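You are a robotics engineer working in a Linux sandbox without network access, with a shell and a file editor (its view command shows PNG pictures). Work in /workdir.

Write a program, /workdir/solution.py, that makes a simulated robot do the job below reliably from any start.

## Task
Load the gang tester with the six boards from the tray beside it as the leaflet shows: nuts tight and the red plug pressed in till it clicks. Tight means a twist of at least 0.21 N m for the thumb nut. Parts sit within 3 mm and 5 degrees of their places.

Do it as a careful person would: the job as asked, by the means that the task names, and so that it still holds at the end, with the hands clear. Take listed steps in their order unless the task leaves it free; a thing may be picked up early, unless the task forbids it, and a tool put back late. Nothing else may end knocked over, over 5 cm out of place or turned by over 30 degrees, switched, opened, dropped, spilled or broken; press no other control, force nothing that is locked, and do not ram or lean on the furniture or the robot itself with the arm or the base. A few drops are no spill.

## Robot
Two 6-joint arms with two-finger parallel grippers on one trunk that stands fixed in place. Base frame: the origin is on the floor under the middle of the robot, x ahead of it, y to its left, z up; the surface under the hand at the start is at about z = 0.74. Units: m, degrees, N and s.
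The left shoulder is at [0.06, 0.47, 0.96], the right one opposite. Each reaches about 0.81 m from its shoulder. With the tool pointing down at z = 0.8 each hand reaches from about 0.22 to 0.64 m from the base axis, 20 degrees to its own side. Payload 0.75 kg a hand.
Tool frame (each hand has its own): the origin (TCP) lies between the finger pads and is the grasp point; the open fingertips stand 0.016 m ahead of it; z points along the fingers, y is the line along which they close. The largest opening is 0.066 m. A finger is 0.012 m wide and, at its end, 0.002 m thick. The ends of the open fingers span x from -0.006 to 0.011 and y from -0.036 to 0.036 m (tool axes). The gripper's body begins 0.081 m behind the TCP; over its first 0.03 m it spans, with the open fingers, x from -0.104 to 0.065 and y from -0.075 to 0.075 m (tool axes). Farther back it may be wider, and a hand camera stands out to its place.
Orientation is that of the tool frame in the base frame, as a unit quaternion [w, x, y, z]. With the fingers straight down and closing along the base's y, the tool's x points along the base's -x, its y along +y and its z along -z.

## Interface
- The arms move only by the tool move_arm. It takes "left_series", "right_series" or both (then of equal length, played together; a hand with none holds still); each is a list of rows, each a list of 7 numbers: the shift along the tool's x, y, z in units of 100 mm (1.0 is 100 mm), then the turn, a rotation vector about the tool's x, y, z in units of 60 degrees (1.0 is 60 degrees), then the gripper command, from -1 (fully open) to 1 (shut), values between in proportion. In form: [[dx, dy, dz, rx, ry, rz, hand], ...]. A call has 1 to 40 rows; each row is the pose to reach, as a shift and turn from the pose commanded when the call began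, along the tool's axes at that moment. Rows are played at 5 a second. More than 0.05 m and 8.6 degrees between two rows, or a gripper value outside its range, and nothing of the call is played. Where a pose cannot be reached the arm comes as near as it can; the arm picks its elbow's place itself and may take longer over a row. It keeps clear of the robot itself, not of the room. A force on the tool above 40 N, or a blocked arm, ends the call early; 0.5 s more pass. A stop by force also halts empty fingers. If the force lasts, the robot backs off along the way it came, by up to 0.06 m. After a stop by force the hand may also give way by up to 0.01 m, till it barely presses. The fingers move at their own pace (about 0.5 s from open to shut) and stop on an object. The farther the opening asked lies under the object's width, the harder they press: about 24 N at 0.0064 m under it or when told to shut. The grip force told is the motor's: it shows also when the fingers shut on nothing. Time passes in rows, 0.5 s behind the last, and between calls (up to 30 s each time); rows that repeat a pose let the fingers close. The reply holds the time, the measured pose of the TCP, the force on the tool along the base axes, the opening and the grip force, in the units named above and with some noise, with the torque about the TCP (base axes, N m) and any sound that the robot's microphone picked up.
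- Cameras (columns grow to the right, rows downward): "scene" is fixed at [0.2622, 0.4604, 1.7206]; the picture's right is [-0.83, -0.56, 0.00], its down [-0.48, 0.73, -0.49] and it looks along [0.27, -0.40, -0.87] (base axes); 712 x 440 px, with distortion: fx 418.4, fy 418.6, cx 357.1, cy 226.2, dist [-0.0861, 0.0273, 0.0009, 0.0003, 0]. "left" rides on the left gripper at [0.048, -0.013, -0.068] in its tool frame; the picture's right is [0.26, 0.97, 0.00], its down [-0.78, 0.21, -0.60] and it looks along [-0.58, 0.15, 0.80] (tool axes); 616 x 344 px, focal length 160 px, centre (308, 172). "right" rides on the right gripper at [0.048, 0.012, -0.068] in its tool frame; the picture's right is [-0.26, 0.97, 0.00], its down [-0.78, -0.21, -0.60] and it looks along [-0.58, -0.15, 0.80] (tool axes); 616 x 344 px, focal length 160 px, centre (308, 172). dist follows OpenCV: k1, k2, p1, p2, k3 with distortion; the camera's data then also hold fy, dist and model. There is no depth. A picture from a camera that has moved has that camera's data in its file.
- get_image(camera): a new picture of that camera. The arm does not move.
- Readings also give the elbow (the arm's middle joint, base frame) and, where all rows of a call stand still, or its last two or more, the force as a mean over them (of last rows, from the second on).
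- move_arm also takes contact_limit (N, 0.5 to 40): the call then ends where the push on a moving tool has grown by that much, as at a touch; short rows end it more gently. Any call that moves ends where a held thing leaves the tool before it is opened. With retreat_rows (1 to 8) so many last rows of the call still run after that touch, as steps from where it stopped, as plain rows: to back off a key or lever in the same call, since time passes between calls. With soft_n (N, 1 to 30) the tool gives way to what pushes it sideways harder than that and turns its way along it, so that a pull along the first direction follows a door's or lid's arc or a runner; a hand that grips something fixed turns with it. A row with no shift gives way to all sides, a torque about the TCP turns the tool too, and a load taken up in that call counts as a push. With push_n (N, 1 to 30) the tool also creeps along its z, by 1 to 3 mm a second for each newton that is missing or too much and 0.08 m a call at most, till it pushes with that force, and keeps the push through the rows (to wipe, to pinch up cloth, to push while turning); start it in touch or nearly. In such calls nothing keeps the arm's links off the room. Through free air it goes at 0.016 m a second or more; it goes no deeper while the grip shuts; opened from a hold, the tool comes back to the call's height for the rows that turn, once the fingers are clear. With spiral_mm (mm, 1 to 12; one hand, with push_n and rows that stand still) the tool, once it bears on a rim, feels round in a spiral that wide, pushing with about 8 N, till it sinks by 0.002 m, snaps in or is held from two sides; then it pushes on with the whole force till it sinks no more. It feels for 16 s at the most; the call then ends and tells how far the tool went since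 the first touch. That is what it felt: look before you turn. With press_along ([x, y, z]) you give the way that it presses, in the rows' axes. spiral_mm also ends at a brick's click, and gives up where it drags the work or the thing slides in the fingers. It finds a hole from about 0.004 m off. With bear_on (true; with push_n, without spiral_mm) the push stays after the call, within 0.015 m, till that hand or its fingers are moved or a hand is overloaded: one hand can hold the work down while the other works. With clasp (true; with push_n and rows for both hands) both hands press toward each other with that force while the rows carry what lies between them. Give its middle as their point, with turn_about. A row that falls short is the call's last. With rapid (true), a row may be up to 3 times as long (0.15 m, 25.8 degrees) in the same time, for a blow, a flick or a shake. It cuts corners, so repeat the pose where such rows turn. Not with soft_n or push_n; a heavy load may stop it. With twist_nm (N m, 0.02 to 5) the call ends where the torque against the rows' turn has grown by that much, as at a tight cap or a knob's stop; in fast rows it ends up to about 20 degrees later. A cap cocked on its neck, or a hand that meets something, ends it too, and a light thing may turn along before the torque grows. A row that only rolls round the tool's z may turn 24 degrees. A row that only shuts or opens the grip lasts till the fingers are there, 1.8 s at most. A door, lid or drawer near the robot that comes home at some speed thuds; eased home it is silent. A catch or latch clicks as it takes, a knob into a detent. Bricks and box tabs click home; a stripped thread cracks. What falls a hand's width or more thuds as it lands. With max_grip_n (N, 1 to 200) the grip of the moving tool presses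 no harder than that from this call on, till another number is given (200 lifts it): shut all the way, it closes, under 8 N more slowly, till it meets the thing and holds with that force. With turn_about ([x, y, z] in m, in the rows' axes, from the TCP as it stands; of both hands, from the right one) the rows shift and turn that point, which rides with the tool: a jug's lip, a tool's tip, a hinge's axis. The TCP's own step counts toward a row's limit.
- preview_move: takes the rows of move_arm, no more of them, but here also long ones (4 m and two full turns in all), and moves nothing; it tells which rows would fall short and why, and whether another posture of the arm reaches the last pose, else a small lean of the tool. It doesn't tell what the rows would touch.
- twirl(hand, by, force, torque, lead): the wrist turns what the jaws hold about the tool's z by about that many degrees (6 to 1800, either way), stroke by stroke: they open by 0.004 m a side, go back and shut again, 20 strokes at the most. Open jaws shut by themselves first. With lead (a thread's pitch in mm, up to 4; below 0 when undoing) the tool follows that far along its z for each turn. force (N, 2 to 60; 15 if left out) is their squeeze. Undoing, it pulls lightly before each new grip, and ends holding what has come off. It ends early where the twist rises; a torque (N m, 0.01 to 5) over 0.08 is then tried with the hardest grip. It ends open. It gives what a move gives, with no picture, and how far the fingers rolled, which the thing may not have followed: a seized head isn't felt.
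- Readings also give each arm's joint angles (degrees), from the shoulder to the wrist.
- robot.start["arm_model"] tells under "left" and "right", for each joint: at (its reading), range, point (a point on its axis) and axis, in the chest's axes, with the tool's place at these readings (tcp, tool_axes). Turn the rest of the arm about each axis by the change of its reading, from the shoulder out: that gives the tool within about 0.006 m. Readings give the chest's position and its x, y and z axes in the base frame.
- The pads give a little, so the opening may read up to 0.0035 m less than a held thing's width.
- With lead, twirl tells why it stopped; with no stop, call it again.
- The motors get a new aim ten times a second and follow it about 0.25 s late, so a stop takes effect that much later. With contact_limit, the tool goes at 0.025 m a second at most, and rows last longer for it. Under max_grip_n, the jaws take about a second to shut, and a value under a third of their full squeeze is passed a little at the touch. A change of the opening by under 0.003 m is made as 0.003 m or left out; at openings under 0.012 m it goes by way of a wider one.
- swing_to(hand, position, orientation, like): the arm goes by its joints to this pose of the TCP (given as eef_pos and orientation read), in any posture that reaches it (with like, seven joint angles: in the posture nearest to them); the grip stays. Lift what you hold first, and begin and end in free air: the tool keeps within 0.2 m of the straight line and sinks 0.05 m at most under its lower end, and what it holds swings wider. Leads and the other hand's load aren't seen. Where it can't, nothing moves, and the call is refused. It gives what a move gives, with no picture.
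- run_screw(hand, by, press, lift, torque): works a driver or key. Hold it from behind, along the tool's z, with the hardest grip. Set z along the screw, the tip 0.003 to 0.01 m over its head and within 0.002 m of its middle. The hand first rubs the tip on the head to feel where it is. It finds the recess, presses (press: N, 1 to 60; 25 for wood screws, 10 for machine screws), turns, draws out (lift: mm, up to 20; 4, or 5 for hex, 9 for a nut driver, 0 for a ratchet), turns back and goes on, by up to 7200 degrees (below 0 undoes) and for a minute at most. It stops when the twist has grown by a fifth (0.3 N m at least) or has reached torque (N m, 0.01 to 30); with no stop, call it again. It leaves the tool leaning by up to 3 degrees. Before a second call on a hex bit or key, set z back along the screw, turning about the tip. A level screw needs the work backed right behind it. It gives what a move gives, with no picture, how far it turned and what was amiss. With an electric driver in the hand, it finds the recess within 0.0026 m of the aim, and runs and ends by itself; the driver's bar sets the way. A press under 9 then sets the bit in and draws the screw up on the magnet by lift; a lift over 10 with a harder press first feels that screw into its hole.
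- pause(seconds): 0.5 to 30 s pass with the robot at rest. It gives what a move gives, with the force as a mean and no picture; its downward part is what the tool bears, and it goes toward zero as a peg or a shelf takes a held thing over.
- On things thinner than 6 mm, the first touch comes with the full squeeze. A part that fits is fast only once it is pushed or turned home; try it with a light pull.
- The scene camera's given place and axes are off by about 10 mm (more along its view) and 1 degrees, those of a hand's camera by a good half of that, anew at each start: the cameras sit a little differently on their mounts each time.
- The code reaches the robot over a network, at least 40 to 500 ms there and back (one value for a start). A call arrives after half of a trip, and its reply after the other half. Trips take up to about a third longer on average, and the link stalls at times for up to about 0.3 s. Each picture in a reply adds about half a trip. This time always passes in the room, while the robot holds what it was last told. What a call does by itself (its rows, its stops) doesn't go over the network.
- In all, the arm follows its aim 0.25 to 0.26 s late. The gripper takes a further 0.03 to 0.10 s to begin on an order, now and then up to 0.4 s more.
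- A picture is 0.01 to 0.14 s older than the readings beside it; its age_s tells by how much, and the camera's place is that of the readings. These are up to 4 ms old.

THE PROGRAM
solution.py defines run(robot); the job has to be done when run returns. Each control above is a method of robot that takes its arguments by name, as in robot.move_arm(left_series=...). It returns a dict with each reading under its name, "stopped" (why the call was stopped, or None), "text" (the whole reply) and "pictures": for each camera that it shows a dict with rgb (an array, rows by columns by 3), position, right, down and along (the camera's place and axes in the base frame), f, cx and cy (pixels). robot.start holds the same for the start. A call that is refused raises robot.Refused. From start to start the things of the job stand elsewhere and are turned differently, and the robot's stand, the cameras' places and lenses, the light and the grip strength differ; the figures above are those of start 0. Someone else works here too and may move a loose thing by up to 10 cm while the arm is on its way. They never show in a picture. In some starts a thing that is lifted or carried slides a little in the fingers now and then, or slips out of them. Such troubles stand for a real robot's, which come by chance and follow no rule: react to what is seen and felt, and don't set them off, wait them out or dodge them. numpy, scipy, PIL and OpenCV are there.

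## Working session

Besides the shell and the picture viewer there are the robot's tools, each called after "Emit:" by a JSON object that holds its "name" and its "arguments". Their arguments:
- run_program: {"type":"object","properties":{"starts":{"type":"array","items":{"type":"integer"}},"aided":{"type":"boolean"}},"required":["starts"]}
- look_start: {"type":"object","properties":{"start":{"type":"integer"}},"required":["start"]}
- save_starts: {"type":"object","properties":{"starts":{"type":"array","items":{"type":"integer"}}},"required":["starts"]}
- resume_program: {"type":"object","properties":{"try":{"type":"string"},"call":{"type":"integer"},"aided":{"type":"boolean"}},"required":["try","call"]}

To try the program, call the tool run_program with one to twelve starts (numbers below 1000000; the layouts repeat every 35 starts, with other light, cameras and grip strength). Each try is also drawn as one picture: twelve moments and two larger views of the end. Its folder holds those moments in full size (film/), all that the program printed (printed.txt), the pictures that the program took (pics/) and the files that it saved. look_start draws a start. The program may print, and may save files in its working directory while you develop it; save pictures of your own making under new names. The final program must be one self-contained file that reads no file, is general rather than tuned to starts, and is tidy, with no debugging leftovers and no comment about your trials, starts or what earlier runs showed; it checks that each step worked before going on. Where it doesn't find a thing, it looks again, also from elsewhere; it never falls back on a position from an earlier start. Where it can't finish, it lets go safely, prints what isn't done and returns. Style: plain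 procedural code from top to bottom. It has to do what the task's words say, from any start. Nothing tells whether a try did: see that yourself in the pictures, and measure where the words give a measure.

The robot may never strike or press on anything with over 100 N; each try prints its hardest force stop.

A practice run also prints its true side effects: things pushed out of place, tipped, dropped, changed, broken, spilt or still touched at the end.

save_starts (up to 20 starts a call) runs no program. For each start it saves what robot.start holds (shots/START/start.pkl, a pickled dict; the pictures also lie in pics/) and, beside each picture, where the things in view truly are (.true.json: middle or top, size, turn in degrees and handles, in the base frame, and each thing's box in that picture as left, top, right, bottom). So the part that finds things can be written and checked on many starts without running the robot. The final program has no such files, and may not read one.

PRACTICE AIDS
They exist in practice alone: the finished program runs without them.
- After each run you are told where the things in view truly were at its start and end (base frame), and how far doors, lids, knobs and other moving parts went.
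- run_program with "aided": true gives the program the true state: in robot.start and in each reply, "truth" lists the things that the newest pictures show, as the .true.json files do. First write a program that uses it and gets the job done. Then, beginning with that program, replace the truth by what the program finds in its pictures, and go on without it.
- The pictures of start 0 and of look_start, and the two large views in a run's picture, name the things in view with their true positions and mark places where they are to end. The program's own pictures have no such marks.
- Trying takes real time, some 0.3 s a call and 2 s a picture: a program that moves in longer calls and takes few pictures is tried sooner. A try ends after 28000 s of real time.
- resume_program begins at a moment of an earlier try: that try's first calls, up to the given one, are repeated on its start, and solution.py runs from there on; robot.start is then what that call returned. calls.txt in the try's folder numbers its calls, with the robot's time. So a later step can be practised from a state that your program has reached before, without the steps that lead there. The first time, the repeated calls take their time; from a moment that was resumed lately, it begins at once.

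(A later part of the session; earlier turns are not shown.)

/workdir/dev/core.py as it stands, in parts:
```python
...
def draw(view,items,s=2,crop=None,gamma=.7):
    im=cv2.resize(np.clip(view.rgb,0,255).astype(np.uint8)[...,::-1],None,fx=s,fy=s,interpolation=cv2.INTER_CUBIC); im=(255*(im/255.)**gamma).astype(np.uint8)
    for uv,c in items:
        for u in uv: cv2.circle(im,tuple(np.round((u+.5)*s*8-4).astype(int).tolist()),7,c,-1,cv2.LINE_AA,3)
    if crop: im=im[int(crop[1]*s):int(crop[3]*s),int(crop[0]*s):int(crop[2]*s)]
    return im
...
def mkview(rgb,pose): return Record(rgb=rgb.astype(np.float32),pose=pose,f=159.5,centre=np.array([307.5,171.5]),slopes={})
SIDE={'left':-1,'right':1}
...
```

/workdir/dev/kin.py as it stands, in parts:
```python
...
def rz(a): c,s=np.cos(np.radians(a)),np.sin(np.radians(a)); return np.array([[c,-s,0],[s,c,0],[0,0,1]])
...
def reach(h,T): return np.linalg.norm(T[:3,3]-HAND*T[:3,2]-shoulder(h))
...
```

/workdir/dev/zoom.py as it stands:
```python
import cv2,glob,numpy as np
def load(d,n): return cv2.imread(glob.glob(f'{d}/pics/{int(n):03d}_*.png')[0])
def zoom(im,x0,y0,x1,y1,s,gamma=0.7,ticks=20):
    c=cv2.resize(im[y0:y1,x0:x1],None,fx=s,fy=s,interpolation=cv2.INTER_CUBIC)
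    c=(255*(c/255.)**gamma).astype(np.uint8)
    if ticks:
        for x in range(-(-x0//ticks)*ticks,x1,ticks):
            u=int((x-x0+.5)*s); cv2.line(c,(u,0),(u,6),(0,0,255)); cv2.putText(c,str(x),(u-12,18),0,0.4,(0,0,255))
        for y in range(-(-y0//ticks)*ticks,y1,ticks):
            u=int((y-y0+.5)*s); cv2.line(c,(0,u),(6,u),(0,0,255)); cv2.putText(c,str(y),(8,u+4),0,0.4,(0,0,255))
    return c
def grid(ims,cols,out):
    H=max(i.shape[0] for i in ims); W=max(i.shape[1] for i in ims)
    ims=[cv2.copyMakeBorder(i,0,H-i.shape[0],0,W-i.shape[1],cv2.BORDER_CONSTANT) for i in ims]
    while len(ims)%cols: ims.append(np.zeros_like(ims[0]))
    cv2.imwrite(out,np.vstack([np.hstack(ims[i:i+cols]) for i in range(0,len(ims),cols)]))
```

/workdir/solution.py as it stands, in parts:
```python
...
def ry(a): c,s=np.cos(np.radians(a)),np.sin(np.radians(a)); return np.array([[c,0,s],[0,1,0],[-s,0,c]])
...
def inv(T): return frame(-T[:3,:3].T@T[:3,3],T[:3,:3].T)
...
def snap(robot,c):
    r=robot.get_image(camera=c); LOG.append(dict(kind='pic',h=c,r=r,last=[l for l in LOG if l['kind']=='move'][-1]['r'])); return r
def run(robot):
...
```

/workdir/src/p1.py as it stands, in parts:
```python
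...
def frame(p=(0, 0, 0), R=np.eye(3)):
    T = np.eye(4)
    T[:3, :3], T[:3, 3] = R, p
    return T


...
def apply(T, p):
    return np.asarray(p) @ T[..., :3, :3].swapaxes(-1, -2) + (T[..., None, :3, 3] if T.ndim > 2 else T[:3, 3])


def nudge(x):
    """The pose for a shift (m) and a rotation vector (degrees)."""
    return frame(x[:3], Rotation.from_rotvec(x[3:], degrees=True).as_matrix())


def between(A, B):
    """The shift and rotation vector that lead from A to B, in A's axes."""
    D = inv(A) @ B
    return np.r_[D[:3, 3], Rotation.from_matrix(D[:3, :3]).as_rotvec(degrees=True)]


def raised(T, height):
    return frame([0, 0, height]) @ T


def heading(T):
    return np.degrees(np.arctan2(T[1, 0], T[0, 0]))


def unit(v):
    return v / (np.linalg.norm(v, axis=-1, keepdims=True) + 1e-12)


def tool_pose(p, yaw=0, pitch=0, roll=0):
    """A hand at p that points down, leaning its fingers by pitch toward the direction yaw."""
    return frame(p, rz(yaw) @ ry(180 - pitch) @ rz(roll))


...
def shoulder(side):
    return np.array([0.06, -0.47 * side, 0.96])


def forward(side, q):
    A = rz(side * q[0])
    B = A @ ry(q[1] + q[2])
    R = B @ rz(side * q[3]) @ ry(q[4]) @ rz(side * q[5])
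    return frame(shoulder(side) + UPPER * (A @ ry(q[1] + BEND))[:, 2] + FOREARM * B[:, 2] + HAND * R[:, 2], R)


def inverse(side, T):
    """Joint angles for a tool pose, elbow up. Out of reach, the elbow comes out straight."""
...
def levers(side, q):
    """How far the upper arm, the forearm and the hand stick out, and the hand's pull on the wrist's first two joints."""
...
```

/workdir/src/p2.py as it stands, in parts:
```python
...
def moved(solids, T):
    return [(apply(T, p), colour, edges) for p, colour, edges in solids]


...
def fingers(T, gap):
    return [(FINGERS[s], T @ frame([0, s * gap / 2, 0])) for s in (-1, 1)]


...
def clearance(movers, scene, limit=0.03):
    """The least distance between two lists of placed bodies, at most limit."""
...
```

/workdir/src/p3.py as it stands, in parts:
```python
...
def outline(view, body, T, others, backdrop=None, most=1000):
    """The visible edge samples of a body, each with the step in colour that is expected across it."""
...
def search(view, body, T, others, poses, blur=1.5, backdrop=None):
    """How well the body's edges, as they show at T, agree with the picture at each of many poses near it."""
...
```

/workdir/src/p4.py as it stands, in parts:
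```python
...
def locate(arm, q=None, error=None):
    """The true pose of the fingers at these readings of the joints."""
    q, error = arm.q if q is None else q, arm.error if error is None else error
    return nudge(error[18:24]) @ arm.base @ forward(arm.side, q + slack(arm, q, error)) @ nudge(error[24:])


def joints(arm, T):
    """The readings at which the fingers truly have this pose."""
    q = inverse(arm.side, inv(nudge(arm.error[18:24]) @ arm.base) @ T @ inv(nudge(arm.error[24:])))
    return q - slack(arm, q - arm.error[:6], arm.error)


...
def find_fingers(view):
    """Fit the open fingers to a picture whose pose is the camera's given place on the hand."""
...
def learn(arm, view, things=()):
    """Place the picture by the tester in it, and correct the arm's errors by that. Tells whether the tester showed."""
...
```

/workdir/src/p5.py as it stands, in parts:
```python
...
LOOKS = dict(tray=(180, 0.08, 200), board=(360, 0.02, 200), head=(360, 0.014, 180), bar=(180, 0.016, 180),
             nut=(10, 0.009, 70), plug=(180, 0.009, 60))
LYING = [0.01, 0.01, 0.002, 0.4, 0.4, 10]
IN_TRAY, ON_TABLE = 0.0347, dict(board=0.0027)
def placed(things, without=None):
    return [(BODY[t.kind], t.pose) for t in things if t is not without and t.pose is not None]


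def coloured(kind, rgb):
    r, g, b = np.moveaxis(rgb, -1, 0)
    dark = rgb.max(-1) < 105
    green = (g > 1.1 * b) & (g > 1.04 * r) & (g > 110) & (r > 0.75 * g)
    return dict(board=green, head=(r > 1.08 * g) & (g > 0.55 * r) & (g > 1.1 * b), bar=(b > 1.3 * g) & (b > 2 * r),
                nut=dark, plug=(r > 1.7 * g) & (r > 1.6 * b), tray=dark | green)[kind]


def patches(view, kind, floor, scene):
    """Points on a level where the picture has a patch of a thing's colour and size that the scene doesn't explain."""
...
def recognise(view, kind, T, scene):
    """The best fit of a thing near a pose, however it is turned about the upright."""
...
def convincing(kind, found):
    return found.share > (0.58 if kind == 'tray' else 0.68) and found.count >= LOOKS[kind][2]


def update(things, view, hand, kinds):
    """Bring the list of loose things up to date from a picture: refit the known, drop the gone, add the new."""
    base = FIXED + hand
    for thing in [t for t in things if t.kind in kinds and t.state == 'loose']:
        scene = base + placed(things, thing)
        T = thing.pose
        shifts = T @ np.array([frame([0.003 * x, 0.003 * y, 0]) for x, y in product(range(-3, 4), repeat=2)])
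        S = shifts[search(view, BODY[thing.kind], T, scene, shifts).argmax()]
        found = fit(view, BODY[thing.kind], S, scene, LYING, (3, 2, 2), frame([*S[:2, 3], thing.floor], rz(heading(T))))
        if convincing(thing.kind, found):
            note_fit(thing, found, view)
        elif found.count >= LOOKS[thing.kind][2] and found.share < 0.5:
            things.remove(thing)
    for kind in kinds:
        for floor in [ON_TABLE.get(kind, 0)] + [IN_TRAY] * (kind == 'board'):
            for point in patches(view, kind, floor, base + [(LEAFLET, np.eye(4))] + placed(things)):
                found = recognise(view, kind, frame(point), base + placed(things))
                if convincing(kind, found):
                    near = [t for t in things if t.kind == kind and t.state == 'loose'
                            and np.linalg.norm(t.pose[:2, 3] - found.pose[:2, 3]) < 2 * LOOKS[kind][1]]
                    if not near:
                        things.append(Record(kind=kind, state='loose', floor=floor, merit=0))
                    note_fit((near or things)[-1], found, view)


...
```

```bash
cd /workdir; python - <<'EOF'
s=open('src/p5.py').read()
a=s.index("def update(")
s=s[:a]+'''def update(things, view, hand, kind):
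    """Bring the list's loose things of a kind up to date from a picture: refit the known, add the new, drop the gone."""
    known = [t for t in things if t.kind == kind and t.state == 'loose']
    rest = FIXED + hand + placed(t for t in things if not any(t is k for k in known))
    points = [p for floor in {ON_TABLE.get(kind, 0), IN_TRAY * (kind == 'board')}
              for p in patches(view, kind, floor, rest + [(LEAFLET, np.eye(4))])]
    fits = []
    for p in points:
        if not any(apart(f.pose, frame(p)) < LOOKS[kind][1] for f in fits if f.share > 0.85):
            fits.append(recognise(view, kind, frame(p), rest + placed(t for t in known if apart(t.pose, frame(p)) > 2 * LOOKS[kind][1])))
    for thing in known:
        fits.append(fit(view, BODY[kind], thing.pose, rest + placed(known, thing), LYING, (5, 3, 2)))
        if fits[-1].count >= LOOKS[kind][2] and fits[-1].share < 0.5:
            thing.merit = 0
    for found in sorted((f for f in fits if convincing(kind, f)), key=lambda f: -f.share * min(f.count, 2 * LOOKS[kind][2])):
        near = [t for t in known if apart(t.pose, found.pose) < 2 * LOOKS[kind][1]]
        if not near:
            near.append(Record(kind=kind, state='loose', merit=0, view=None))
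            known += near
            things += near
        merit = found.share ** 3 * found.count / np.linalg.norm(found.pose[:3, 3] - view.pose[:3, 3])
        if near[0].view is not view and merit > 0.4 * near[0].merit:
            near[0].pose, near[0].merit, near[0].view = found.pose, merit, view
    things[:] = [t for t in things if t.merit > 0]
'''
s=s.replace('''def coloured(''','''def apart(A, B):
    return np.linalg.norm(A[:2, 3] - B[:2, 3])


def coloured(''')
open('src/p5.py','w').write(s)
EOF
cat > src/p6.py <<'EOF'


# ---------------------------------------------------------------- moving an arm

LOWEST, HIGHEST = np.array([-100, -60, 20, -120, 12, -171]), np.array([100, 85, 165, 120, 122, 171])


class Trouble(Exception):
    """A step that didn't work."""


def lag(side, q, sense):
    """How far the joints trail their command: by gravity, and by friction against the way they last moved."""
    upper, fore, hand, twist, tilt = levers(side, q)
    sag = [0, 0.891 * upper + 0.963 * fore + 0.118 * hand - 0.3, 0.159 + 0.254 * fore + 0.046 * hand, 0.374 * twist, 0.206 * tilt, 0]
    return sag - sense * [0.05, 0.288 + 0.41 * upper + 0.27 * fore, 0.33, 0.13, 0.155, 0.146]


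def note(arm, reply, touching=False):
    """Take in a reply. In free air, the readings also tell what the arm is commanded to."""
    turn = Rotation.from_quat(np.roll(reply[arm.name + '_orientation'], -1))
    arm.q = inverse(arm.side, frame(reply[arm.name + '_eef_pos'], turn.as_matrix()))
    arm.gap, arm.force, arm.torque = (np.array(reply[arm.name + key]) for key in ('_finger_gap', '_ft_force', '_torque'))
    arm.stopped = reply.get('stopped')
    if arm.stopped or not touching:
        arm.goal, arm.aim = arm.q, forward(arm.side, arm.q - lag(arm.side, arm.q, arm.sense))


def play(arm, path, step=0.025, touching=False, **options):
    """Lead the joints along a path with their lag made up for, in rows of about the given length."""
    aims, last = [], arm.aim
    for q in path:
        arm.sense = np.where(np.abs(q - arm.goal) > [0.03, 0.06, 0.1, 0.15, 0.15, 0.15], np.sign(q - arm.goal), arm.sense)
        for p in np.linspace(arm.goal, q, int(np.abs(q - arm.goal).max() / (12 * step)) + 2):
            aim = forward(arm.side, p - lag(arm.side, p, arm.sense))
            d = between(last, aim)
            if np.linalg.norm(d[:3]) > 0.8 * step or np.linalg.norm(d[3:]) > 200 * step:
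                aims.append(aim)
                last = aim
        arm.goal = q
    aims += [aim, aim]
    for start in range(0, len(aims), 40):
        some = aims[start:start + 40]
        rows = [[*(between(arm.aim, aim) / [0.1, 0.1, 0.1, 60, 60, 60]).tolist(), arm.grip] for aim in some]
        reply = arm.robot.move_arm(**{arm.name + '_series': rows}, **options)
        arm.aim = some[-1]
        note(arm, reply, touching or start + 40 < len(aims))
        if arm.stopped:
            break


def within_reach(arm, T):
    """The joints for a pose; where the arm is too short for it, the hand leans outward."""
    for _ in range(40):
        q = joints(arm, T)
        if q[2] > LOWEST[2] + 2:
            break
        outward = T[:3, 3] - apply(arm.base, shoulder(arm.side))
        T = frame(T[:3, 3], Rotation.from_rotvec(0.01 * unit(np.cross(T[:3, 2], outward))).as_matrix() @ T[:3, :3])
    return q


def straight(arm, A, B):
    d = between(A, B)
    count = int(max(np.linalg.norm(d[:3]) / 0.015, np.linalg.norm(d[3:]) / 8)) + 1
    return [within_reach(arm, A @ nudge(d * (k + 1) / count)) for k in range(count)]


def slide(arm, T, step=0.015, **options):
    play(arm, straight(arm, locate(arm, arm.goal), T), step, **options)


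def set_fingers(arm, gap, **options):
    """Open to a gap, or shut with 0, while the arm holds still."""
    arm.grip = float(np.clip(1 - gap / 0.033, -1, 1))
    note(arm, arm.robot.move_arm(**{arm.name + '_series': [[0, 0, 0, 0, 0, 0, arm.grip]] * 2}, **options), True)


def hand_bodies(arm, T):
    return [(PALM, T)] + fingers(T, arm.gap) + ([(BODY[arm.load.kind], T @ arm.held)] if arm.load else [])


def obstacles(things, without=None):
    return FIXED + [(LEAFLET, np.eye(4))] + placed(things, without)


def travel(arm, things, T):
    """Go to a pose: up, across and down, no higher than it takes to clear everything."""
    A, scene = locate(arm), obstacles(things)
    best = Record(room=-1)
    for height in np.arange(max(A[2, 3], T[2, 3]), 0.32, 0.02).tolist() or [T[2, 3]]:
        rise = [arm.q] + straight(arm, A, raised(A, height - A[2, 3]))
        fall = straight(arm, T, raised(T, height - T[2, 3]))[::-1] + [within_reach(arm, T)]
        across = np.linspace(rise[-1], fall[0], int(np.abs((rise[-1] - fall[0]) * [1, 1, 1, 0.3, 0.3, 0.2]).max() / 1.2) + 3)
        room = 0.015
        for q in across:
            room = clearance(hand_bodies(arm, locate(arm, q)), scene, room) if room > best.room else room
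        if room > best.room:
            best = Record(room=room, path=rise + fall)
        if room > 0.0149:
            break
    if best.room < 0.003:
        raise Trouble('no free way for the arm')
    play(arm, best.path)
    if arm.stopped:
        raise Trouble(arm.stopped)
EOF
cat > src/p7.py <<'EOF'


# ---------------------------------------------------------------- choosing a grip

# For each kind: its width, the opening for it, the grip's places along it, their height, how low the fingertips go.
GRASP = dict(board=Record(width=0.056, opening=0.066, xs=(0.002, -0.003), z=0.0008, low=-0.004, entry=0.012),
             head=Record(width=0.0438, opening=0.06, xs=(-0.008, -0.014, 0), z=0.012, low=0.003, entry=0.016),
             bar=Record(width=0.024, opening=0.042, xs=(0,), z=0.007, low=0.002, entry=0.035),
             nut=Record(width=0.0284, opening=0.046, xs=(0,), z=0.008, low=0.002, entry=0.008),
             plug=Record(width=0.0206, opening=0.04, xs=(0,), z=0.026, low=0.017, entry=0.02))
TIP = np.array([[-0.004, 0, 0.016], [0.010, 0, 0.016]])


def grip_pose(kind, x, pitch, roll, low=None):
    """The hand's pose in a thing's frame, its fingers passing through the grip's place down to the lowest level allowed."""
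    spec = GRASP[kind]
    T = tool_pose([x, 0, spec.z], 0, pitch, roll) @ frame([-0.003, 0, 0])
    return T @ frame([0, 0, ((spec.low if low is None else low) - apply(T, TIP)[:, 2].min()) / T[2, 2]])


def alike(kind, T):
    """The poses in which a thing looks as it does at T."""
    return [T @ frame(R=rz(a)) for a in range(0, 360, max(LOOKS[kind][0], 20))]


def stance(arm, T, heights=(0, 0.02)):
    """A cost for working at a pose, by the joints' nearness to their limits; infinite if out of reach."""
    q = np.array([joints(arm, raised(T, h)) for h in heights])
    if (q < LOWEST).any() or (q > HIGHEST).any():
        return np.inf
    return max(0, 32 - q[:, 2].min()) / 12 + max(0, np.abs(q[:, 5]).max() - 160) / 10


def crowding(kind, T, scene, heights=(0, 0.015, 0.035)):
    """A cost for how near the open hand comes to other things on its way down to a pose."""
    room = 0.008
    for h in heights:
        S = raised(T, h)
        room = clearance(fingers(S, GRASP[kind].opening), scene, room + 0.004 * (h == 0)) if room > 0 else room
        room = clearance([(PALM, S)], scene, room + 0.004) - 0.004 if room > 0 else room
    return np.inf if room < 0.0005 else (0.008 - min(room, 0.008)) * 250


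def choose_grip(arm, things, thing, sources, targets):
    """The best grip with which one arm can both take a thing up and set it down, or None."""
    kind, options = thing.kind, []
    for (rank, x), pitch, roll in product(enumerate(GRASP[kind].xs), range(-48, 49, 3), (0, 180)):
        G = grip_pose(kind, x, pitch, roll)
        sight = np.degrees(np.arccos(unit(apply(G, arm.eye[:3, 3]) - [x, 0, 0])[2]))
        cost = abs(pitch) / 20 + max(0, sight - 25) / 15 + rank / 3
        ends = [[(stance(arm, T @ G, heights), T) for T in poses]
                for poses, heights in ((targets, (0, GRASP[kind].entry + 0.004)), (sources, (0, 0.02)))]
        options += [Record(cost=cost + a + b, arm=arm, G=G, source=S, target=D)
                    for (a, D), (b, S) in product(*(sorted(e, key=lambda e: e[0])[:6] for e in ends)) if a + b < np.inf]
    scene, best = obstacles(things, thing), None
    for option in sorted(options, key=lambda o: o.cost):
        if best and option.cost >= best.cost:
            break
        option.cost += crowding(kind, option.source @ option.G, scene)
        if option.cost < (best.cost if best else np.inf):
            option.cost += crowding(kind, option.target @ option.G, scene, (0, 0.015, GRASP[kind].entry))
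            best = option if option.cost < (best.cost if best else np.inf) else best
    return best


def seats():
    """Where everything belongs, in the order of the leaflet."""
    columns, turns = (-COLUMN, 0, COLUMN), (0, 180)
    return ([('board', frame([0, y, 0], rz(a)) @ frame([0.066, 0, 0.0545])) for a in turns for y in columns]
            + [('head', frame([0, y, 0], rz(a)) @ frame([0.033, 0, 0.0552])) for a in turns for y in columns]
            + [('bar', frame([0, y, 0.0739])) for y in columns] + [('nut', frame([0, y, STUD_TOP])) for y in columns]
            + [('plug', frame([-0.06, -0.149, 0.044]))])
EOF
cat > dev/t20.py <<'EOF'
exec(open('/workdir/dev/core.py').read())
V=pickle.load(open('dev/views.pkl','rb')); E=pickle.load(open('dev/eyes.pkl','rb'))
n=int(sys.argv[1])
arms=[Record(name=h,side=SIDE[h],base=frame([-.558,.03,-.74]),error=np.zeros(30),eye=E[n,h][1],gap=.066,load=None) for h in SIDE]
fn=f'dev/things{n}.pkl'
if not os.path.exists(fn):
    things=[]; t0=time.time()
    for v in V[n,'left'][:2]+V[n,'right'][:4]:
        for k in LOOKS: update(things,v,fingers(v.hand,.066),k)
    for t in things: t.view=None
    pickle.dump(things,open(fn,'wb')); print(time.time()-t0)
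things=pickle.load(open(fn,'rb')); print([(t.kind[:2],int(heading(t.pose))) for t in things])
def desc(o): 
    if o is None: return None
    z=o.G[:3,2]; return '%s c%.1f p%.0f %s'%(o.arm.name[0],o.cost,np.degrees(np.arctan2(z[0],-z[2])),'flip' if o.G[1,1]<0 else '')
for kind,D in seats():
    t0=time.time(); t=min((t for t in things if t.kind==kind and t.state=='loose'),key=lambda t:apart(t.pose,D),default=None)
    if t is None: continue
    M=frame([-.23,.03,ON_TABLE.get(kind,0)+(.012 if kind=='board' else 0)],rz(heading(D)))
    print(kind,D[:2,3],[desc(choose_grip(a,things,t,alike(kind,t.pose),alike(kind,D))) for a in arms],'relay',[desc(choose_grip(a,things,t,[M],alike(kind,D))) for a in arms],round(time.time()-t0,1))
    t.pose=D; t.state='set'
EOF
python dev/t20.py 2
```

```text
40.51816749572754
[('tr', 11), ('bo', 11), ('bo', 11), ('bo', 11), ('bo', 11), ('bo', 11), ('he', 3), ('he', 0), ('he', -10), ('he', 2), ('bo', 11), ('he', -3), ('he', 3), ('ba', 172), ('ba', -6), ('nu', 2), ('nu', 3), ('nu', 1), ('ba', 164), ('pl', 9)]
board [ 0.07 -0.08] [None, None] relay [None, 'r c2.0 p24 flip'] 0.4
board [0.07 0.  ] [None, None] relay [None, 'r c4.1 p45 flip'] 0.3
board [0.07 0.08] ['l c4.0 p39 flip', None] relay ['l c2.7 p39 flip', None] 0.5
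board [-0.07 -0.08] [None, None] relay [None, 'r c1.5 p-9 '] 1.1
board [-0.07  0.  ] [None, None] relay ['l c2.9 p-30 ', 'r c1.6 p-9 '] 0.9
board [-0.07  0.08] ['l c2.9 p-6 ', None] relay ['l c1.5 p-6 ', 'r c3.7 p-42 '] 1.3
head [ 0.03 -0.08] [None, 'r c3.0 p15 flip'] relay [None, 'r c2.9 p15 flip'] 1.8
head [0.03 0.  ] [None, 'r c4.1 p33 flip'] relay [None, 'r c3.6 p33 flip'] 1.1
head [0.03 0.08] [None, None] relay ['l c3.4 p30 flip', None] 0.9
head [-0.03 -0.08] [None, 'r c2.7 p-6 '] relay [None, 'r c2.8 p-6 '] 3.0
head [-0.03  0.  ] [None, 'r c3.3 p-21 '] relay ['l c3.7 p-45 ', 'r c3.3 p-21 '] 2.4
head [-0.03  0.08] [None, None] relay ['l c3.1 p-15 ', None] 1.5
bar [ 0.   -0.08] [None, 'r c3.4 p-24 '] relay [None, 'r c2.8 p9 flip'] 1.1
bar [0. 0.] [None, 'r c3.4 p-30 '] relay ['l c4.8 p48 flip', 'r c3.4 p30 flip'] 1.0
bar [0.   0.08] [None, None] relay ['l c3.1 p24 flip', None] 0.5
nut [ 0.   -0.08] [None, 'r c2.1 p9 flip'] relay [None, 'r c1.8 p9 flip'] 9.0
nut [0. 0.] [None, 'r c2.4 p24 flip'] relay ['l c2.7 p33 flip', 'r c2.3 p24 flip'] 3.8
nut [0.   0.08] [None, 'r c3.0 p-39 '] relay ['l c2.1 p18 flip', 'r c2.9 p39 flip'] 2.9
plug [-0.06 -0.15] [None, 'r c0.3 p0 '] relay [None, 'r c0.3 p0 '] 0.6
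```

```bash
cd /workdir; cat > src/p8.py <<'EOF'


# ---------------------------------------------------------------- taking up and setting down

# Where a hand looks from at first (base frame, for the right hand): x, y, z, yaw, pitch, roll.
LOOKOUTS = [(0.47, -0.12, 1.0, 20, 35, 170), (0.36, 0.0, 0.92, 25, 28, 170), (0.50, -0.08, 0.93, 30, 10, 0),
            (0.56, -0.33, 0.97, 10, 35, 170), (0.44, -0.36, 0.98, 10, 25, 170)]
REST = (0.33, -0.42, 1.0, 0, 10, 170)


def connect(robot, name, side):
    arm = Record(robot=robot, name=name, side=side, sense=np.zeros(6), grip=-1.0, load=None, held=None,
                 base=frame([-0.56, 0.03, -0.74]), error=np.zeros(len(ERROR)), doubt=np.diag(ERROR ** 2),
                 seen_at=np.zeros(6), balance=np.ones(3, np.float32))
    note(arm, robot.start)
    return arm


def posture(arm, x, y, z, yaw, pitch, roll):
    return inverse(arm.side, tool_pose([x, arm.side * y, z], arm.side * yaw, pitch, arm.side * roll))


def look(arm, things):
    view = snap(arm)
    load = [(BODY[arm.load.kind], locate(arm) @ arm.held)] if arm.load else []
    view.placed = learn(arm, view, placed(things) + load)
    view.hand = fingers(locate(arm), arm.gap)
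    return view


def calibrate(arm, things):
    """Look the table over, and learn from that where the camera sits on the hand and how the arm errs."""
    views = []
    for lookout in LOOKOUTS:
        play(arm, [posture(arm, *lookout)])
        views.append(snap(arm))
    arm.eye = max((find_fingers(view) for view in views), key=lambda f: f[0])[1]
    for view in views:
        learn(arm, view)
    for view in views:
        T = locate(arm, view.q)
        view.pose = T @ arm.eye
        for kind in ('tray', 'board') if arm.side < 0 else ('head', 'bar', 'nut', 'plug'):
            update(things, view, fingers(T, view.gap), kind)


def level(T):
    return frame(T[:3, 3], rz(heading(T)))


def check_load(arm, things, view):
    """Measure how the load sits in the fingers."""
    body, T, scene = BODY[arm.load.kind], locate(arm), FIXED + view.hand + placed(things)
    P = T @ arm.held
    slips = np.array([frame([0.002 * x, 0, 0.002 * z], ry(5 * a)) for x, z, a in product(range(-6, 7), range(-6, 7), range(-3, 4))])
    starts = [P, P @ slips[search(view, body, P, scene, P @ slips).argmax()]]
    found = max((fit(view, body, S, scene, [0.004, 0.0006, 0.004, 0.7, 6, 0.7], (3, 2, 2)) for S in starts), key=lambda f: f.share)
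    if found.share > 0.55 and found.count > 40:
        arm.held = inv(T) @ found.pose
    return found


def pick(arm, things, thing, grip):
    spec = GRASP[thing.kind]
    arm.grip = 1 - spec.opening / 0.033
    source = grip.source
    travel(arm, things, raised(source @ grip.G, 0.04))
    for height in (0.018, 0.008):
        view = look(arm, things)
        update(things, view, view.hand, thing.kind)
        if thing.view is not view:
            raise Trouble('the thing is not where it was')
        seen = min(alike(thing.kind, level(thing.pose)), key=lambda T: np.abs(between(source, T)[3:]).max())
        source = frame(seen[:3, 3], source[:3, :3]) if thing.kind == 'nut' else seen
        slide(arm, raised(source @ grip.G, height))
    slide(arm, source @ grip.G)
    set_fingers(arm, 0)
    if not -0.005 < arm.gap - spec.width < 0.002:
        raise Trouble('the fingers missed')
    held = inv(locate(arm)) @ source
    arm.load, thing.pose = thing, None
    arm.held = frame(held[:3, 3] * [1, 0, 1], inv(grip.G)[:3, :3])
    slide(arm, raised(locate(arm), 0.03))


def place(arm, things, target):
    thing, spec = arm.load, GRASP[arm.load.kind]
    travel(arm, things, raised(target @ inv(arm.held), spec.entry + 0.02))
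    for height in (spec.entry + 0.006, spec.entry - 0.002):
        check_load(arm, things, look(arm, things))
        slide(arm, raised(target @ inv(arm.held), height))
    check_load(arm, things, look(arm, things))
    for height in np.arange(spec.entry - 0.006, -0.0061, -0.004):
        slide(arm, raised(target @ inv(arm.held), height), touching=height < 0.002)
    look(arm, things)
    set_fingers(arm, min(spec.width + 0.01, 0.066))
    thing.pose, arm.load = locate(arm) @ arm.held, None
    slide(arm, raised(locate(arm), 0.035))
    view = look(arm, things)
    found = fit(view, BODY[thing.kind], thing.pose, FIXED + view.hand + placed(things, thing), [0.01] * 3 + [5] * 3)
    thing.pose = found.pose
    return found
EOF
cat > dev/hook.py <<'EOF'


# ---- dev hooks
import pickle,time,copy,json,os,traceback
np.set_printoptions(linewidth=220,suppress=True,precision=1)
LOGF=open('log.txt','w'); NV=[0]; MM=np.array([1e3,1e3,1e3,1,1,1]); NOW=[0]; TRUTH=[None]; NC=[0]
def log(*a): print('%6.1f'%NOW[0],*a,file=LOGF,flush=True)
def six(T,A=np.eye(4)):
    return np.r_[(T[:3,3]-A[:3,3])*1e3,Rotation.from_matrix(T[:3,:3]@A[:3,:3].T).as_rotvec(degrees=True)]
def wrap(name):
    def deco(f):
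        g=globals()[name]; globals()[name]=lambda *a,**k: f(g,*a,**k)
    return deco
class Spy:
    def __init__(s,r): s.r=r; s.start=r.start; s.Refused=r.Refused
    def __getattr__(s,n):
        f=getattr(s.r,n)
        def call(**k):
            out=f(**k); NC[0]+=1; NOW[0]=out.get('t',NOW[0])
            if out.get('truth'): TRUTH[0]=out['truth']
            txt=out.get('text','')
            if out.get('stopped') or any(w in txt for w in('sound','click','thud','crack','short')) or n not in('move_arm','get_image'): log('TEXT',n,out.get('stopped'),'|',' '.join(l for l in txt.split('\n') if not l.startswith(('left_','right_','chest','t:')))[:500])
            return out
        return call
@wrap('slide')
def _(g,arm,T,*a,**k):
    A=locate(arm); g(arm,T,*a,**k); log('  slide',arm.name[0],'by',six(T,A)[:3],'err',six(locate(arm),T),'F',arm.force,'touch' if k.get('touching') else '')
@wrap('travel')
def _(g,arm,things,T,*a,**k):
    t0=time.process_time(); g(arm,things,T,*a,**k); log('  travel',arm.name[0],T[:3,3]*1e3,'err',six(locate(arm),T),'q',arm.q.round(),'cpu %.1f'%(time.process_time()-t0))
@wrap('set_fingers')
def _(g,arm,gap,**k):
    A=locate(arm); g(arm,gap,**k); log('  fingers',gap,'->%.1f'%(arm.gap*1e3),'moved',six(locate(arm),A),'F',arm.force)
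@wrap('look')
def _(g,arm,things):
    A=locate(arm); v=g(arm,things); NV[0]+=1
    log('  look',NV[0],'call',NC[0],v.placed,six(locate(arm),A))
    os.makedirs('views',exist_ok=True)
    pickle.dump(dict(rgb=np.clip(v.rgb,0,255).astype(np.uint8),pose=v.pose,T=locate(arm),gap=float(arm.gap),held=arm.held,load=arm.load and arm.load.kind,name=arm.name,q=arm.q,truth=TRUTH[0],
                     things=[(t.kind,t.state,t.pose) for t in things]),open('views/%d.pkl'%NV[0],'wb'))
    return v
@wrap('check_load')
def _(g,arm,things,view):
    H=arm.held; f=g(arm,things,view); log('  load share %.2f/%d'%(f.share,f.count),'change',between(H,arm.held)*MM,'at',six(locate(arm)@arm.held)); return f
@wrap('update')
def _(g,things,view,hand,kind):
    old={id(t):t.pose for t in things}; t0=time.process_time(); g(things,view,hand,kind)
    log('  update',kind,len([t for t in things if t.kind==kind]),[(six(t.pose,old[id(t)])[[0,1,2,5]] if id(t) in old else 'new') for t in things if t.view is view and t.kind==kind and t.pose is not None][:6].__repr__().replace('array',''),'cpu %.1f'%(time.process_time()-t0))
def desc(o):
    if o is None: return None
    z=o.G[:3,2]; return '%s c%.1f p%.0f %s'%(o.arm.name[0],o.cost,np.degrees(np.arctan2(z[0],-z[2])),'flip' if o.G[1,1]<0 else '')
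def save_state(arms,things,tag):
    pickle.dump(([{k:v for k,v in vars(a).items() if k!='robot'} for a in arms],[Record(**{**vars(t),'view':None}) for t in things],NC[0]),open('state_%s.pkl'%tag,'wb')); log('STATE',tag,'call',NC[0])
def load_state(robot,path):
    A,things,NC[0]=pickle.load(open(path,'rb')); return [Record(robot=robot,**a) for a in A],things
EOF
cat > dev/ex6.py <<'EOF'
def run(robot):
    robot=Spy(robot)
    try: main(robot)
    except Exception: log(traceback.format_exc()); print(traceback.format_exc()[-400:])
def rest(arm,things): travel(arm,things,locate(arm,posture(arm,*REST)))
def main(robot):
    left,right=arms=[connect(robot,'left',-1),connect(robot,'right',1)]; things=[]
    play(left,[posture(left,*REST)]); calibrate(right,things); rest(right,things); calibrate(left,things)
    save_state(arms,things,'a'); log([(t.kind,six(t.pose).round()) for t in things])
    S=seats()
    def nearest(kind,D): return min((t for t in things if t.kind==kind and t.state=='loose'),key=lambda t:apart(t.pose,D))
    def carry(arm,t,targets,state='set',G=None):
        g=choose_grip(arm,things,t,alike(t.kind,level(t.pose)),targets); log('CARRY',t.kind,desc(g)); pick(arm,things,t,g); f=place(arm,things,g.target); log('RESULT %.2f/%d'%(f.share,f.count),six(f.pose,g.target)); t.state=state
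    for i in(2,5):
        kind,D=S[i]; carry(left,nearest(kind,D),[D])
    rest(left,things)
    for i in(6,7,10):
        kind,D=S[i]; carry(right,nearest(kind,D),[D])
    carry(right,nearest('bar',S[13][1]),alike(*S[13]))
    save_state(arms,things,'b')
EOF
cat > mk.sh <<'EOF'
#!/bin/sh
# mk.sh [extra files]: build solution.py from src (+ dev extras)
cat /workdir/src/p*.py "$@" > /workdir/solution.py; python -m py_compile /workdir/solution.py
EOF
chmod +x mk.sh; ./mk.sh dev/hook.py dev/ex6.py; python -c "
exec(open('solution.py').read())
for s in(-1,1):
    a=Record(side=s)
    for l in LOOKOUTS+[REST]: print(posture(a,*l))
"; rm -f log.txt
```

```text
[  45.8   16.2   86.8  -20.1   46.5 -154.3]
[  63.5   28.9   80.1  -22.2   50.6 -140.5]
[42.3 44.8 45.9 -2.2 79.5 12.5]
[  17.2   12.7   97.9   -7.3   34.8 -178.1]
[  17.8   -5.6  115.8   -4.6   45.1 -179.6]
[  12.   -21.2  123.6   -2.2   67.8 -177.3]
[  45.8   16.2   86.8  -20.1   46.5 -154.3]
[  63.5   28.9   80.1  -22.2   50.6 -140.5]
[42.3 44.8 45.9 -2.2 79.5 12.5]
[  17.2   12.7   97.9   -7.3   34.8 -178.1]
[  17.8   -5.6  115.8   -4.6   45.1 -179.6]
[  12.   -21.2  123.6   -2.2   67.8 -177.3]
```

```bash
cd /workdir; python - <<'EOF'
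s=open('src/p8.py').read()
s=s.replace("(0.56, -0.33, 0.97, 10, 35, 170), (0.44, -0.36, 0.98, 10, 25, 170)]","(0.56, -0.33, 0.97, 5, 35, 185), (0.44, -0.36, 0.98, 5, 25, 185)]").replace("REST = (0.33, -0.42, 1.0, 0, 10, 170)","REST = (0.36, -0.40, 1.0, 0, 15, 190)")
open('src/p8.py','w').write(s)
EOF
./mk.sh dev/hook.py dev/ex6.py
```

```text
(no output)
```

Emit:
{"name": "run_program", "arguments": {"starts": [2,9], "aided": true}}

```text
start 2: the program ran to its end; ended at 126 s after 30 calls; force stops 0; side effects: gt board2 is still touched; picture: runs/010_start2/film.png
truly, at the start (base frame, m): untested board middle [0.487, 0.367, 0.777], turned -79.0 degrees; probe head middle [0.405, -0.249, 0.751], turned -87.0 degrees; untested board middle [0.502, 0.295, 0.777], turned -79.0 degrees; probe head middle [0.368, -0.319, 0.751], turned -91.0 degrees; untested board middle [0.516, 0.223, 0.777], turned -79.0 degrees; probe head middle [0.47, -0.399, 0.751], turned -87.0 degrees; untested board middle [0.385, 0.347, 0.777], turned -79.0 degrees; probe head middle [0.527, -0.266, 0.751], turned -100.0 degrees; untested board middle [0.4, 0.275, 0.777], turned -79.0 degrees; probe head middle [0.55, -0.344, 0.751], turned -86.0 degrees; untested board middle [0.414, 0.203, 0.777], turned -79.0 degrees; probe head middle [0.542, -0.413, 0.751], turned -93.0 degrees; clamp bar middle [0.694, -0.263, 0.746], turned -106.0 degrees; clamp bar middle [0.665, -0.324, 0.746], turned -98.0 degrees; clamp bar middle [0.697, -0.378, 0.746], turned -97.0 degrees; thumb nut middle [0.611, -0.395, 0.747], turned -97.0 degrees
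truly, at the end (base frame, m): untested board middle [0.494, 0.355, 0.777], turned -78.0 degrees; probe head middle [0.405, -0.249, 0.751], turned -87.0 degrees; untested board middle [0.509, 0.283, 0.777], turned -78.0 degrees; probe head middle [0.368, -0.319, 0.751], turned -91.0 degrees; untested board middle [0.526, 0.208, 0.779], turned -84.0 degrees; probe head middle [0.47, -0.399, 0.751], turned -87.0 degrees; untested board middle [0.392, 0.333, 0.777], turned -78.0 degrees; probe head middle [0.527, -0.266, 0.751], turned -100.0 degrees; untested board middle [0.407, 0.261, 0.777], turned -78.0 degrees; probe head middle [0.55, -0.344, 0.751], turned -86.0 degrees; untested board middle [0.422, 0.189, 0.777], turned -79.0 degrees; probe head middle [0.542, -0.413, 0.751], turned -93.0 degrees; clamp bar middle [0.694, -0.263, 0.746], turned -106.0 degrees; clamp bar middle [0.665, -0.324, 0.746], turned -98.0 degrees; clamp bar middle [0.697, -0.378, 0.746], turned -97.0 degrees; thumb nut middle [0.611, -0.395, 0.747], turned -97.0 degrees
ts); log('CARRY',t.kind,desc(g)); pick(arm,things,t,g); f=place(arm,things,g.target); log('RESULT %.2f/%d'%(f.share,f.count),six(f.pose,g.target)); t.state=state
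                                                                                                  ~~~~^^^^^^^^^^^^^^^^
  File "solution.py", line 799, in pick
    raise Trouble('the fingers missed')
<run_path>.Trouble: the fingers missed

start 9: the program ran to its end; ended at 86 s after 22 calls; force stops 0; side effects: none; picture: runs/010_start9/film.png
truly, at the start (base frame, m): untested board middle [0.555, 0.354, 0.777], turned -115.0 degrees; probe head middle [0.388, -0.248, 0.751], turned -102.0 degrees; untested board middle [0.524, 0.287, 0.777], turned -115.0 degrees; probe head middle [0.438, -0.326, 0.751], turned -126.0 degrees; untested board middle [0.493, 0.22, 0.777], turned -115.0 degrees; probe head middle [0.384, -0.411, 0.751], turned -75.0 degrees; untested board middle [0.46, 0.397, 0.777], turned -115.0 degrees; probe head middle [0.549, -0.244, 0.751], turned -94.0 degrees; untested board middle [0.429, 0.33, 0.777], turned -115.0 degrees; probe head middle [0.573, -0.335, 0.751], turned -84.0 degrees; untested board middle [0.399, 0.263, 0.777], turned -115.0 degrees; probe head middle [0.508, -0.406, 0.751], turned -118.0 degrees; clamp bar middle [0.646, -0.262, 0.746], turned -77.0 degrees; clamp bar middle [0.696, -0.329, 0.746], turned -94.0 degrees; clamp bar middle [0.67, -0.386, 0.746], turned -84.0 degrees; thumb nut middle [0.616, -0.437, 0.747], turned -79.0 degrees
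truly, at the end (base frame, m): untested board middle [0.555, 0.354, 0.777], turned -115.0 degrees; probe head middle [0.388, -0.248, 0.751], turned -102.0 degrees; untested board middle [0.524, 0.287, 0.777], turned -115.0 degrees; probe head middle [0.438, -0.326, 0.751], turned -126.0 degrees; untested board middle [0.493, 0.22, 0.777], turned -115.0 degrees; probe head middle [0.384, -0.411, 0.751], turned -75.0 degrees; untested board middle [0.46, 0.397, 0.777], turned -115.0 degrees; probe head middle [0.549, -0.244, 0.751], turned -94.0 degrees; untested board middle [0.429, 0.33, 0.777], turned -115.0 degrees; probe head middle [0.573, -0.335, 0.751], turned -84.0 degrees; untested board middle [0.399, 0.263, 0.777], turned -115.0 degrees; probe head middle [0.508, -0.406, 0.751], turned -118.0 degrees; clamp bar middle [0.646, -0.262, 0.746], turned -77.0 degrees; clamp bar middle [0.696, -0.329, 0.746], turned -94.0 degrees; clamp bar middle [0.67, -0.386, 0.746], turned -84.0 degrees; thumb nut middle [0.616, -0.437, 0.747], turned -79.0 degrees
); pick(arm,things,t,g); f=place(arm,things,g.target); log('RESULT %.2f/%d'%(f.share,f.count),six(f.pose,g.target)); t.state=state
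                                                                                                  ~~~~^^^^^^^^^^^^^^^^
  File "solution.py", line 786, in pick
    source = grip.source
             ^^^^^^^^^^^
AttributeError: 'NoneType' object has no attribute 'source'
```

```bash
cd /workdir; cut -c1-260 runs/010_start2/log.txt | head -40; echo; cut -c1-260 runs/010_start9/log.txt | head -20; ls runs/010_start2 runs/010_start2/views
```

```text
  39.1   update head 2 ['new', 'new'] cpu 1.1
  39.1   update bar 3 ['new', 'new', 'new'] cpu 0.9
  39.1   update nut 2 ['new', 'new'] cpu 0.4
  39.1   update plug 0 [] cpu 0.0
  39.1   update head 4 ['new', 'new'] cpu 1.6
  39.1   update bar 3 [([ 1. ,  0. , -0.5,  0.3])] cpu 0.6
  39.1   update nut 2 [] cpu 0.5
  39.1   update plug 0 [] cpu 0.0
  39.1   update head 4 [([ 0.3, -0.4, -0.7,  0.5]), ([-0. ,  0.1, -0. , -0.3])] cpu 2.0
  39.1   update bar 3 [([   1. ,    0. ,   -0.7, -179.8]), ([ 0.1, -0.1, -0.5, -0.1]), ([  -0.3,    1.1,    0.3, -180. ])] cpu 1.2
  39.1   update nut 2 [([ 0.8,  0.4, -0.6,  1.4]), ([ 0.4,  0.5, -0.5,  0.8])] cpu 0.4
  39.1   update plug 0 [] cpu 0.0
  39.1   update head 5 [([-0.6,  0.6, -0.5,  0.5]), ([0.2, 0.3, 0.6, 0.8]), ([ 0.1, -0.5,  0.4,  0.1]), 'new'] cpu 2.2
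  39.1   update bar 3 [([ -1.8,   1.4,   1.6, 179.9]), ([-0.3, -0.4,  0.6,  0.1])] cpu 1.1
  39.1   update nut 2 [([ -1. ,   1.5,   0.3, -13.3]), ([ -0.8,   1.5,   0.8, -19.4])] cpu 0.4
  39.1   update plug 0 [] cpu 0.0
  39.1   update head 6 [([ 1.1, -0.7,  0.7,  0. ]), ([ 0.6, -0.7,  0.1, -0.9]), ([ 0.4, -0.5, -0.1, -0.1]), ([ 0.3, -0.4, -0.6,  0. ]), ([ 0.1, -0.8,  0.1,  0.1]), 'new'] cpu 2.3
  39.1   update bar 3 [([  -1.5,    0.2,    2.8, -180. ]), ([ 1.1, -0.2, -0.7,  0. ])] cpu 0.8
  39.1   update nut 3 [([ 0.8, -0.5, -0.6, -0.3]), 'new'] cpu 0.4
  39.1   update plug 1 ['new'] cpu 0.1
  60.4   travel r [-198.8 -370.7  258.8] err [ 0.6  1.6  0.4 -0.1  0.1  0.2] q [  16.  -17.  121.   -5.   62. -152.] cpu 0.0
  85.5   update tray 1 ['new'] cpu 1.4
  85.5   update board 4 ['new', 'new', 'new', 'new'] cpu 3.8
  85.5   update tray 1 [] cpu 1.4
  85.5   update board 5 [([-0.5,  0.3,  0.3,  0.9]), 'new'] cpu 2.0
  85.5   update tray 1 [] cpu 0.4
  85.5   update board 5 [([ 0.1, -0.1, -0.5,  0. ]), ([-0.8, -1.9,  0.4, -0.1])] cpu 1.7
  85.5   update tray 1 [([ -7.2,  -4. ,   6.8, -90.2])] cpu 1.2
  85.5   update board 6 [([0.4, 1.5, 0.5, 0.3]), ([0.5, 1.4, 1.1, 0.2]), ([0.5, 1.4, 1. , 0.1]), ([0.8, 0.9, 2.1, 0.2]), ([ 0.2,  0.7,  2.3, -0.4]), 'new'] cpu 3.8
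  85.5   update tray 1 [([ 2.3,  0.4, -1.1,  0.1])] cpu 0.8
  85.5   update board 6 [([-0.6,  0.5, -0.7, -0.1]), ([-0.5,  0.8,  0.3,  0. ]), ([-0.7,  0.5, -0.9,  0.3]), ([-0.5,  0.5, -0.2,  0.1]), ([-0.6,  0.7, -1. ,  0.2])] cpu 2.8
  85.5 STATE a call 23
  85.5 [('head', array([-153., -219.,    0.,    0.,    0.,    4.])), ('head', array([-190., -289.,    1.,   -0.,   -0.,   -2.])), ('bar', array([ 139., -348.,   -0.,    0.,   -0.,  173.])), ('bar', array([ 107., -295.,    1.,   -0.,   -0.,   -8.])), ('bar', ar
  85.5 CARRY board l c3.9 p39 flip
 112.6   travel l [-52.1 252.   87.6] err [-1.5 -0.4 -0.5  0.3  0.2 -0.1] q [ 41.  30. 103. -61.  35. -78.] cpu 0.1
 112.6   look 1 call 25 True [-1.   0.7  0.4  0.1 -0.1  0.2]
 112.6   update board 6 [([-0.6,  0. , -0.3, -0. ]), ([-0.2, -0.6, -0.2, -0.2]), ([-0.5, -0.6,  0.3,  0.2]), ([-0.6,  0.1, -0.3,  0. ])] cpu 3.4
 118.9   slide l by [  2.3  -0.9 -22.1] err [-0.1  1.  -1.4 -0.3 -0.   0.2] F [ 1.  -0.9  3.1] 
 118.9   look 2 call 27 True [-0.3 -0.  -0.3 -0.  -0.1 -0.1]
 118.9   update board 6 [([-0.3, -0.4, -0.2,  0. ]), ([-0.2, -0.2, -0.5,  0.1]), ([-0.4, -0.2, -0.2, -0. ]), ([-0.5, -0.3,  0. ,  0.1])] cpu 2.4

  37.9   update head 1 ['new'] cpu 1.0
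  37.9   update bar 3 ['new', 'new', 'new'] cpu 0.9
  37.9   update nut 1 ['new'] cpu 0.4
  37.9   update plug 0 [] cpu 0.0
  37.9   update head 2 ['new'] cpu 1.4
  37.9   update bar 3 [([ 1.5, -0.3, -0.7,  0.4])] cpu 0.5
  37.9   update nut 1 [] cpu 0.5
  37.9   update plug 0 [] cpu 0.0
  37.9   update head 3 [([-0.6,  0.1, -0.1,  0.3]), 'new'] cpu 1.5
  37.9   update bar 3 [([  -0.3,    0.8,   -0.1, -180. ]), ([ -0.8,   0. ,  -0.7, 179.9]), ([ 0.6, -0.1, -0.9,  0. ])] cpu 1.3
  37.9   update nut 1 [([-0.9,  1.9,  0.2, 17.4])] cpu 0.5
  37.9   update plug 0 [] cpu 0.0
  37.9   update head 6 [([-0.3,  0.2,  0.5,  0.1]), ([-0.2, -0.3,  1.4, -0.6]), 'new', 'new', 'new'] cpu 2.1
  37.9   update bar 3 [([  -0.4,    0.6,    0.2, -179.8])] cpu 0.7
  37.9   update nut 2 [([  0.2,  -0.4,  -0.1, -10. ]), 'new'] cpu 0.5
  37.9   update plug 0 [] cpu 0.0
  37.9   update head 6 [([ 0.7, -0.3, -0. ,  0.3]), ([ 0.3, -0.4, -0.3, -0.1]), ([ 0. , -0.2, -0.1,  0.7]), ([ 0.7, -0.3, -0.1,  0. ]), ([ 0.6, -0.4,  0.2,  0.5]), ([-0.2, -0.7,  0.3, -0.5])] cpu 3.1
  37.9   update bar 3 [([-0.6,  0.5,  1.1,  0.1])] cpu 1.5
  37.9   update nut 3 [([ 0.9, -0.7, -0.2, -0.2]), 'new'] cpu 0.5
  37.9   update plug 1 ['new'] cpu 0.1
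runs/010_start2:
calls.txt
film
film.png
log.txt
pics
printed.txt
solution.py
state_a.pkl
views

runs/010_start2/views:
1.pkl
2.pkl
```

```bash
cd /workdir; sed -n '41,46p' runs/010_start2/log.txt | cut -c1-200; python - <<'EOF'
exec(open('/workdir/dev/core.py').read())
ims=[]
for k in(1,2):
    d=pickle.load(open(f'runs/010_start2/views/{k}.pkl','rb')); v=mkview(d['rgb'],d['pose'])
    sc=[(BODY[k],T) for k,s,T in d['things'] if T is not None]
    ims.append(draw(v,[(outline(v,b,T,FIXED+fingers(d['T'],d['gap'])+[x for x in sc if x[1] is not T]).uv[::2],(0,0,255)) for b,T in sc],1.5))
print([(k,T[:3,3],heading(T)) for k,s,T in d['things'] if k=='tray'])
grid(ims,2,'v/a.png')
EOF
ls runs/010_start2/film
```

```text
 122.7   slide l by [ 0.2 -1.2 -8.8] err [ 1.7  1.5  4.2 -0.2 -0.3  0.4] F [-8.   6.8 10.2] 
 124.0   slide l by [ -1.7  -1.5 -12.2] err [ 5.1  1.7  2.9 -0.5 -0.8  0.8] F [-2.7  1.5  8.8] 
 125.4   fingers 0 ->17.9 moved [ 1.8 -2.2  6.3 -0.4 -0.6 -0.1] F [-6.8  6.4 17.6]
 125.4 Traceback (most recent call last):
  File "solution.py", line 880, in run
    try: main(robot)
[('tray', array([-0.1,  0.3,  0. ]), np.float64(11.17285513555121))]
00_0s.png
01_8s.png
02_16s.png
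03_29s.png
04_37s.png
05_60s.png
06_76s.png
07_83s.png
08_113s.png
09_119s.png
10_125s.png
11_126s.png
```

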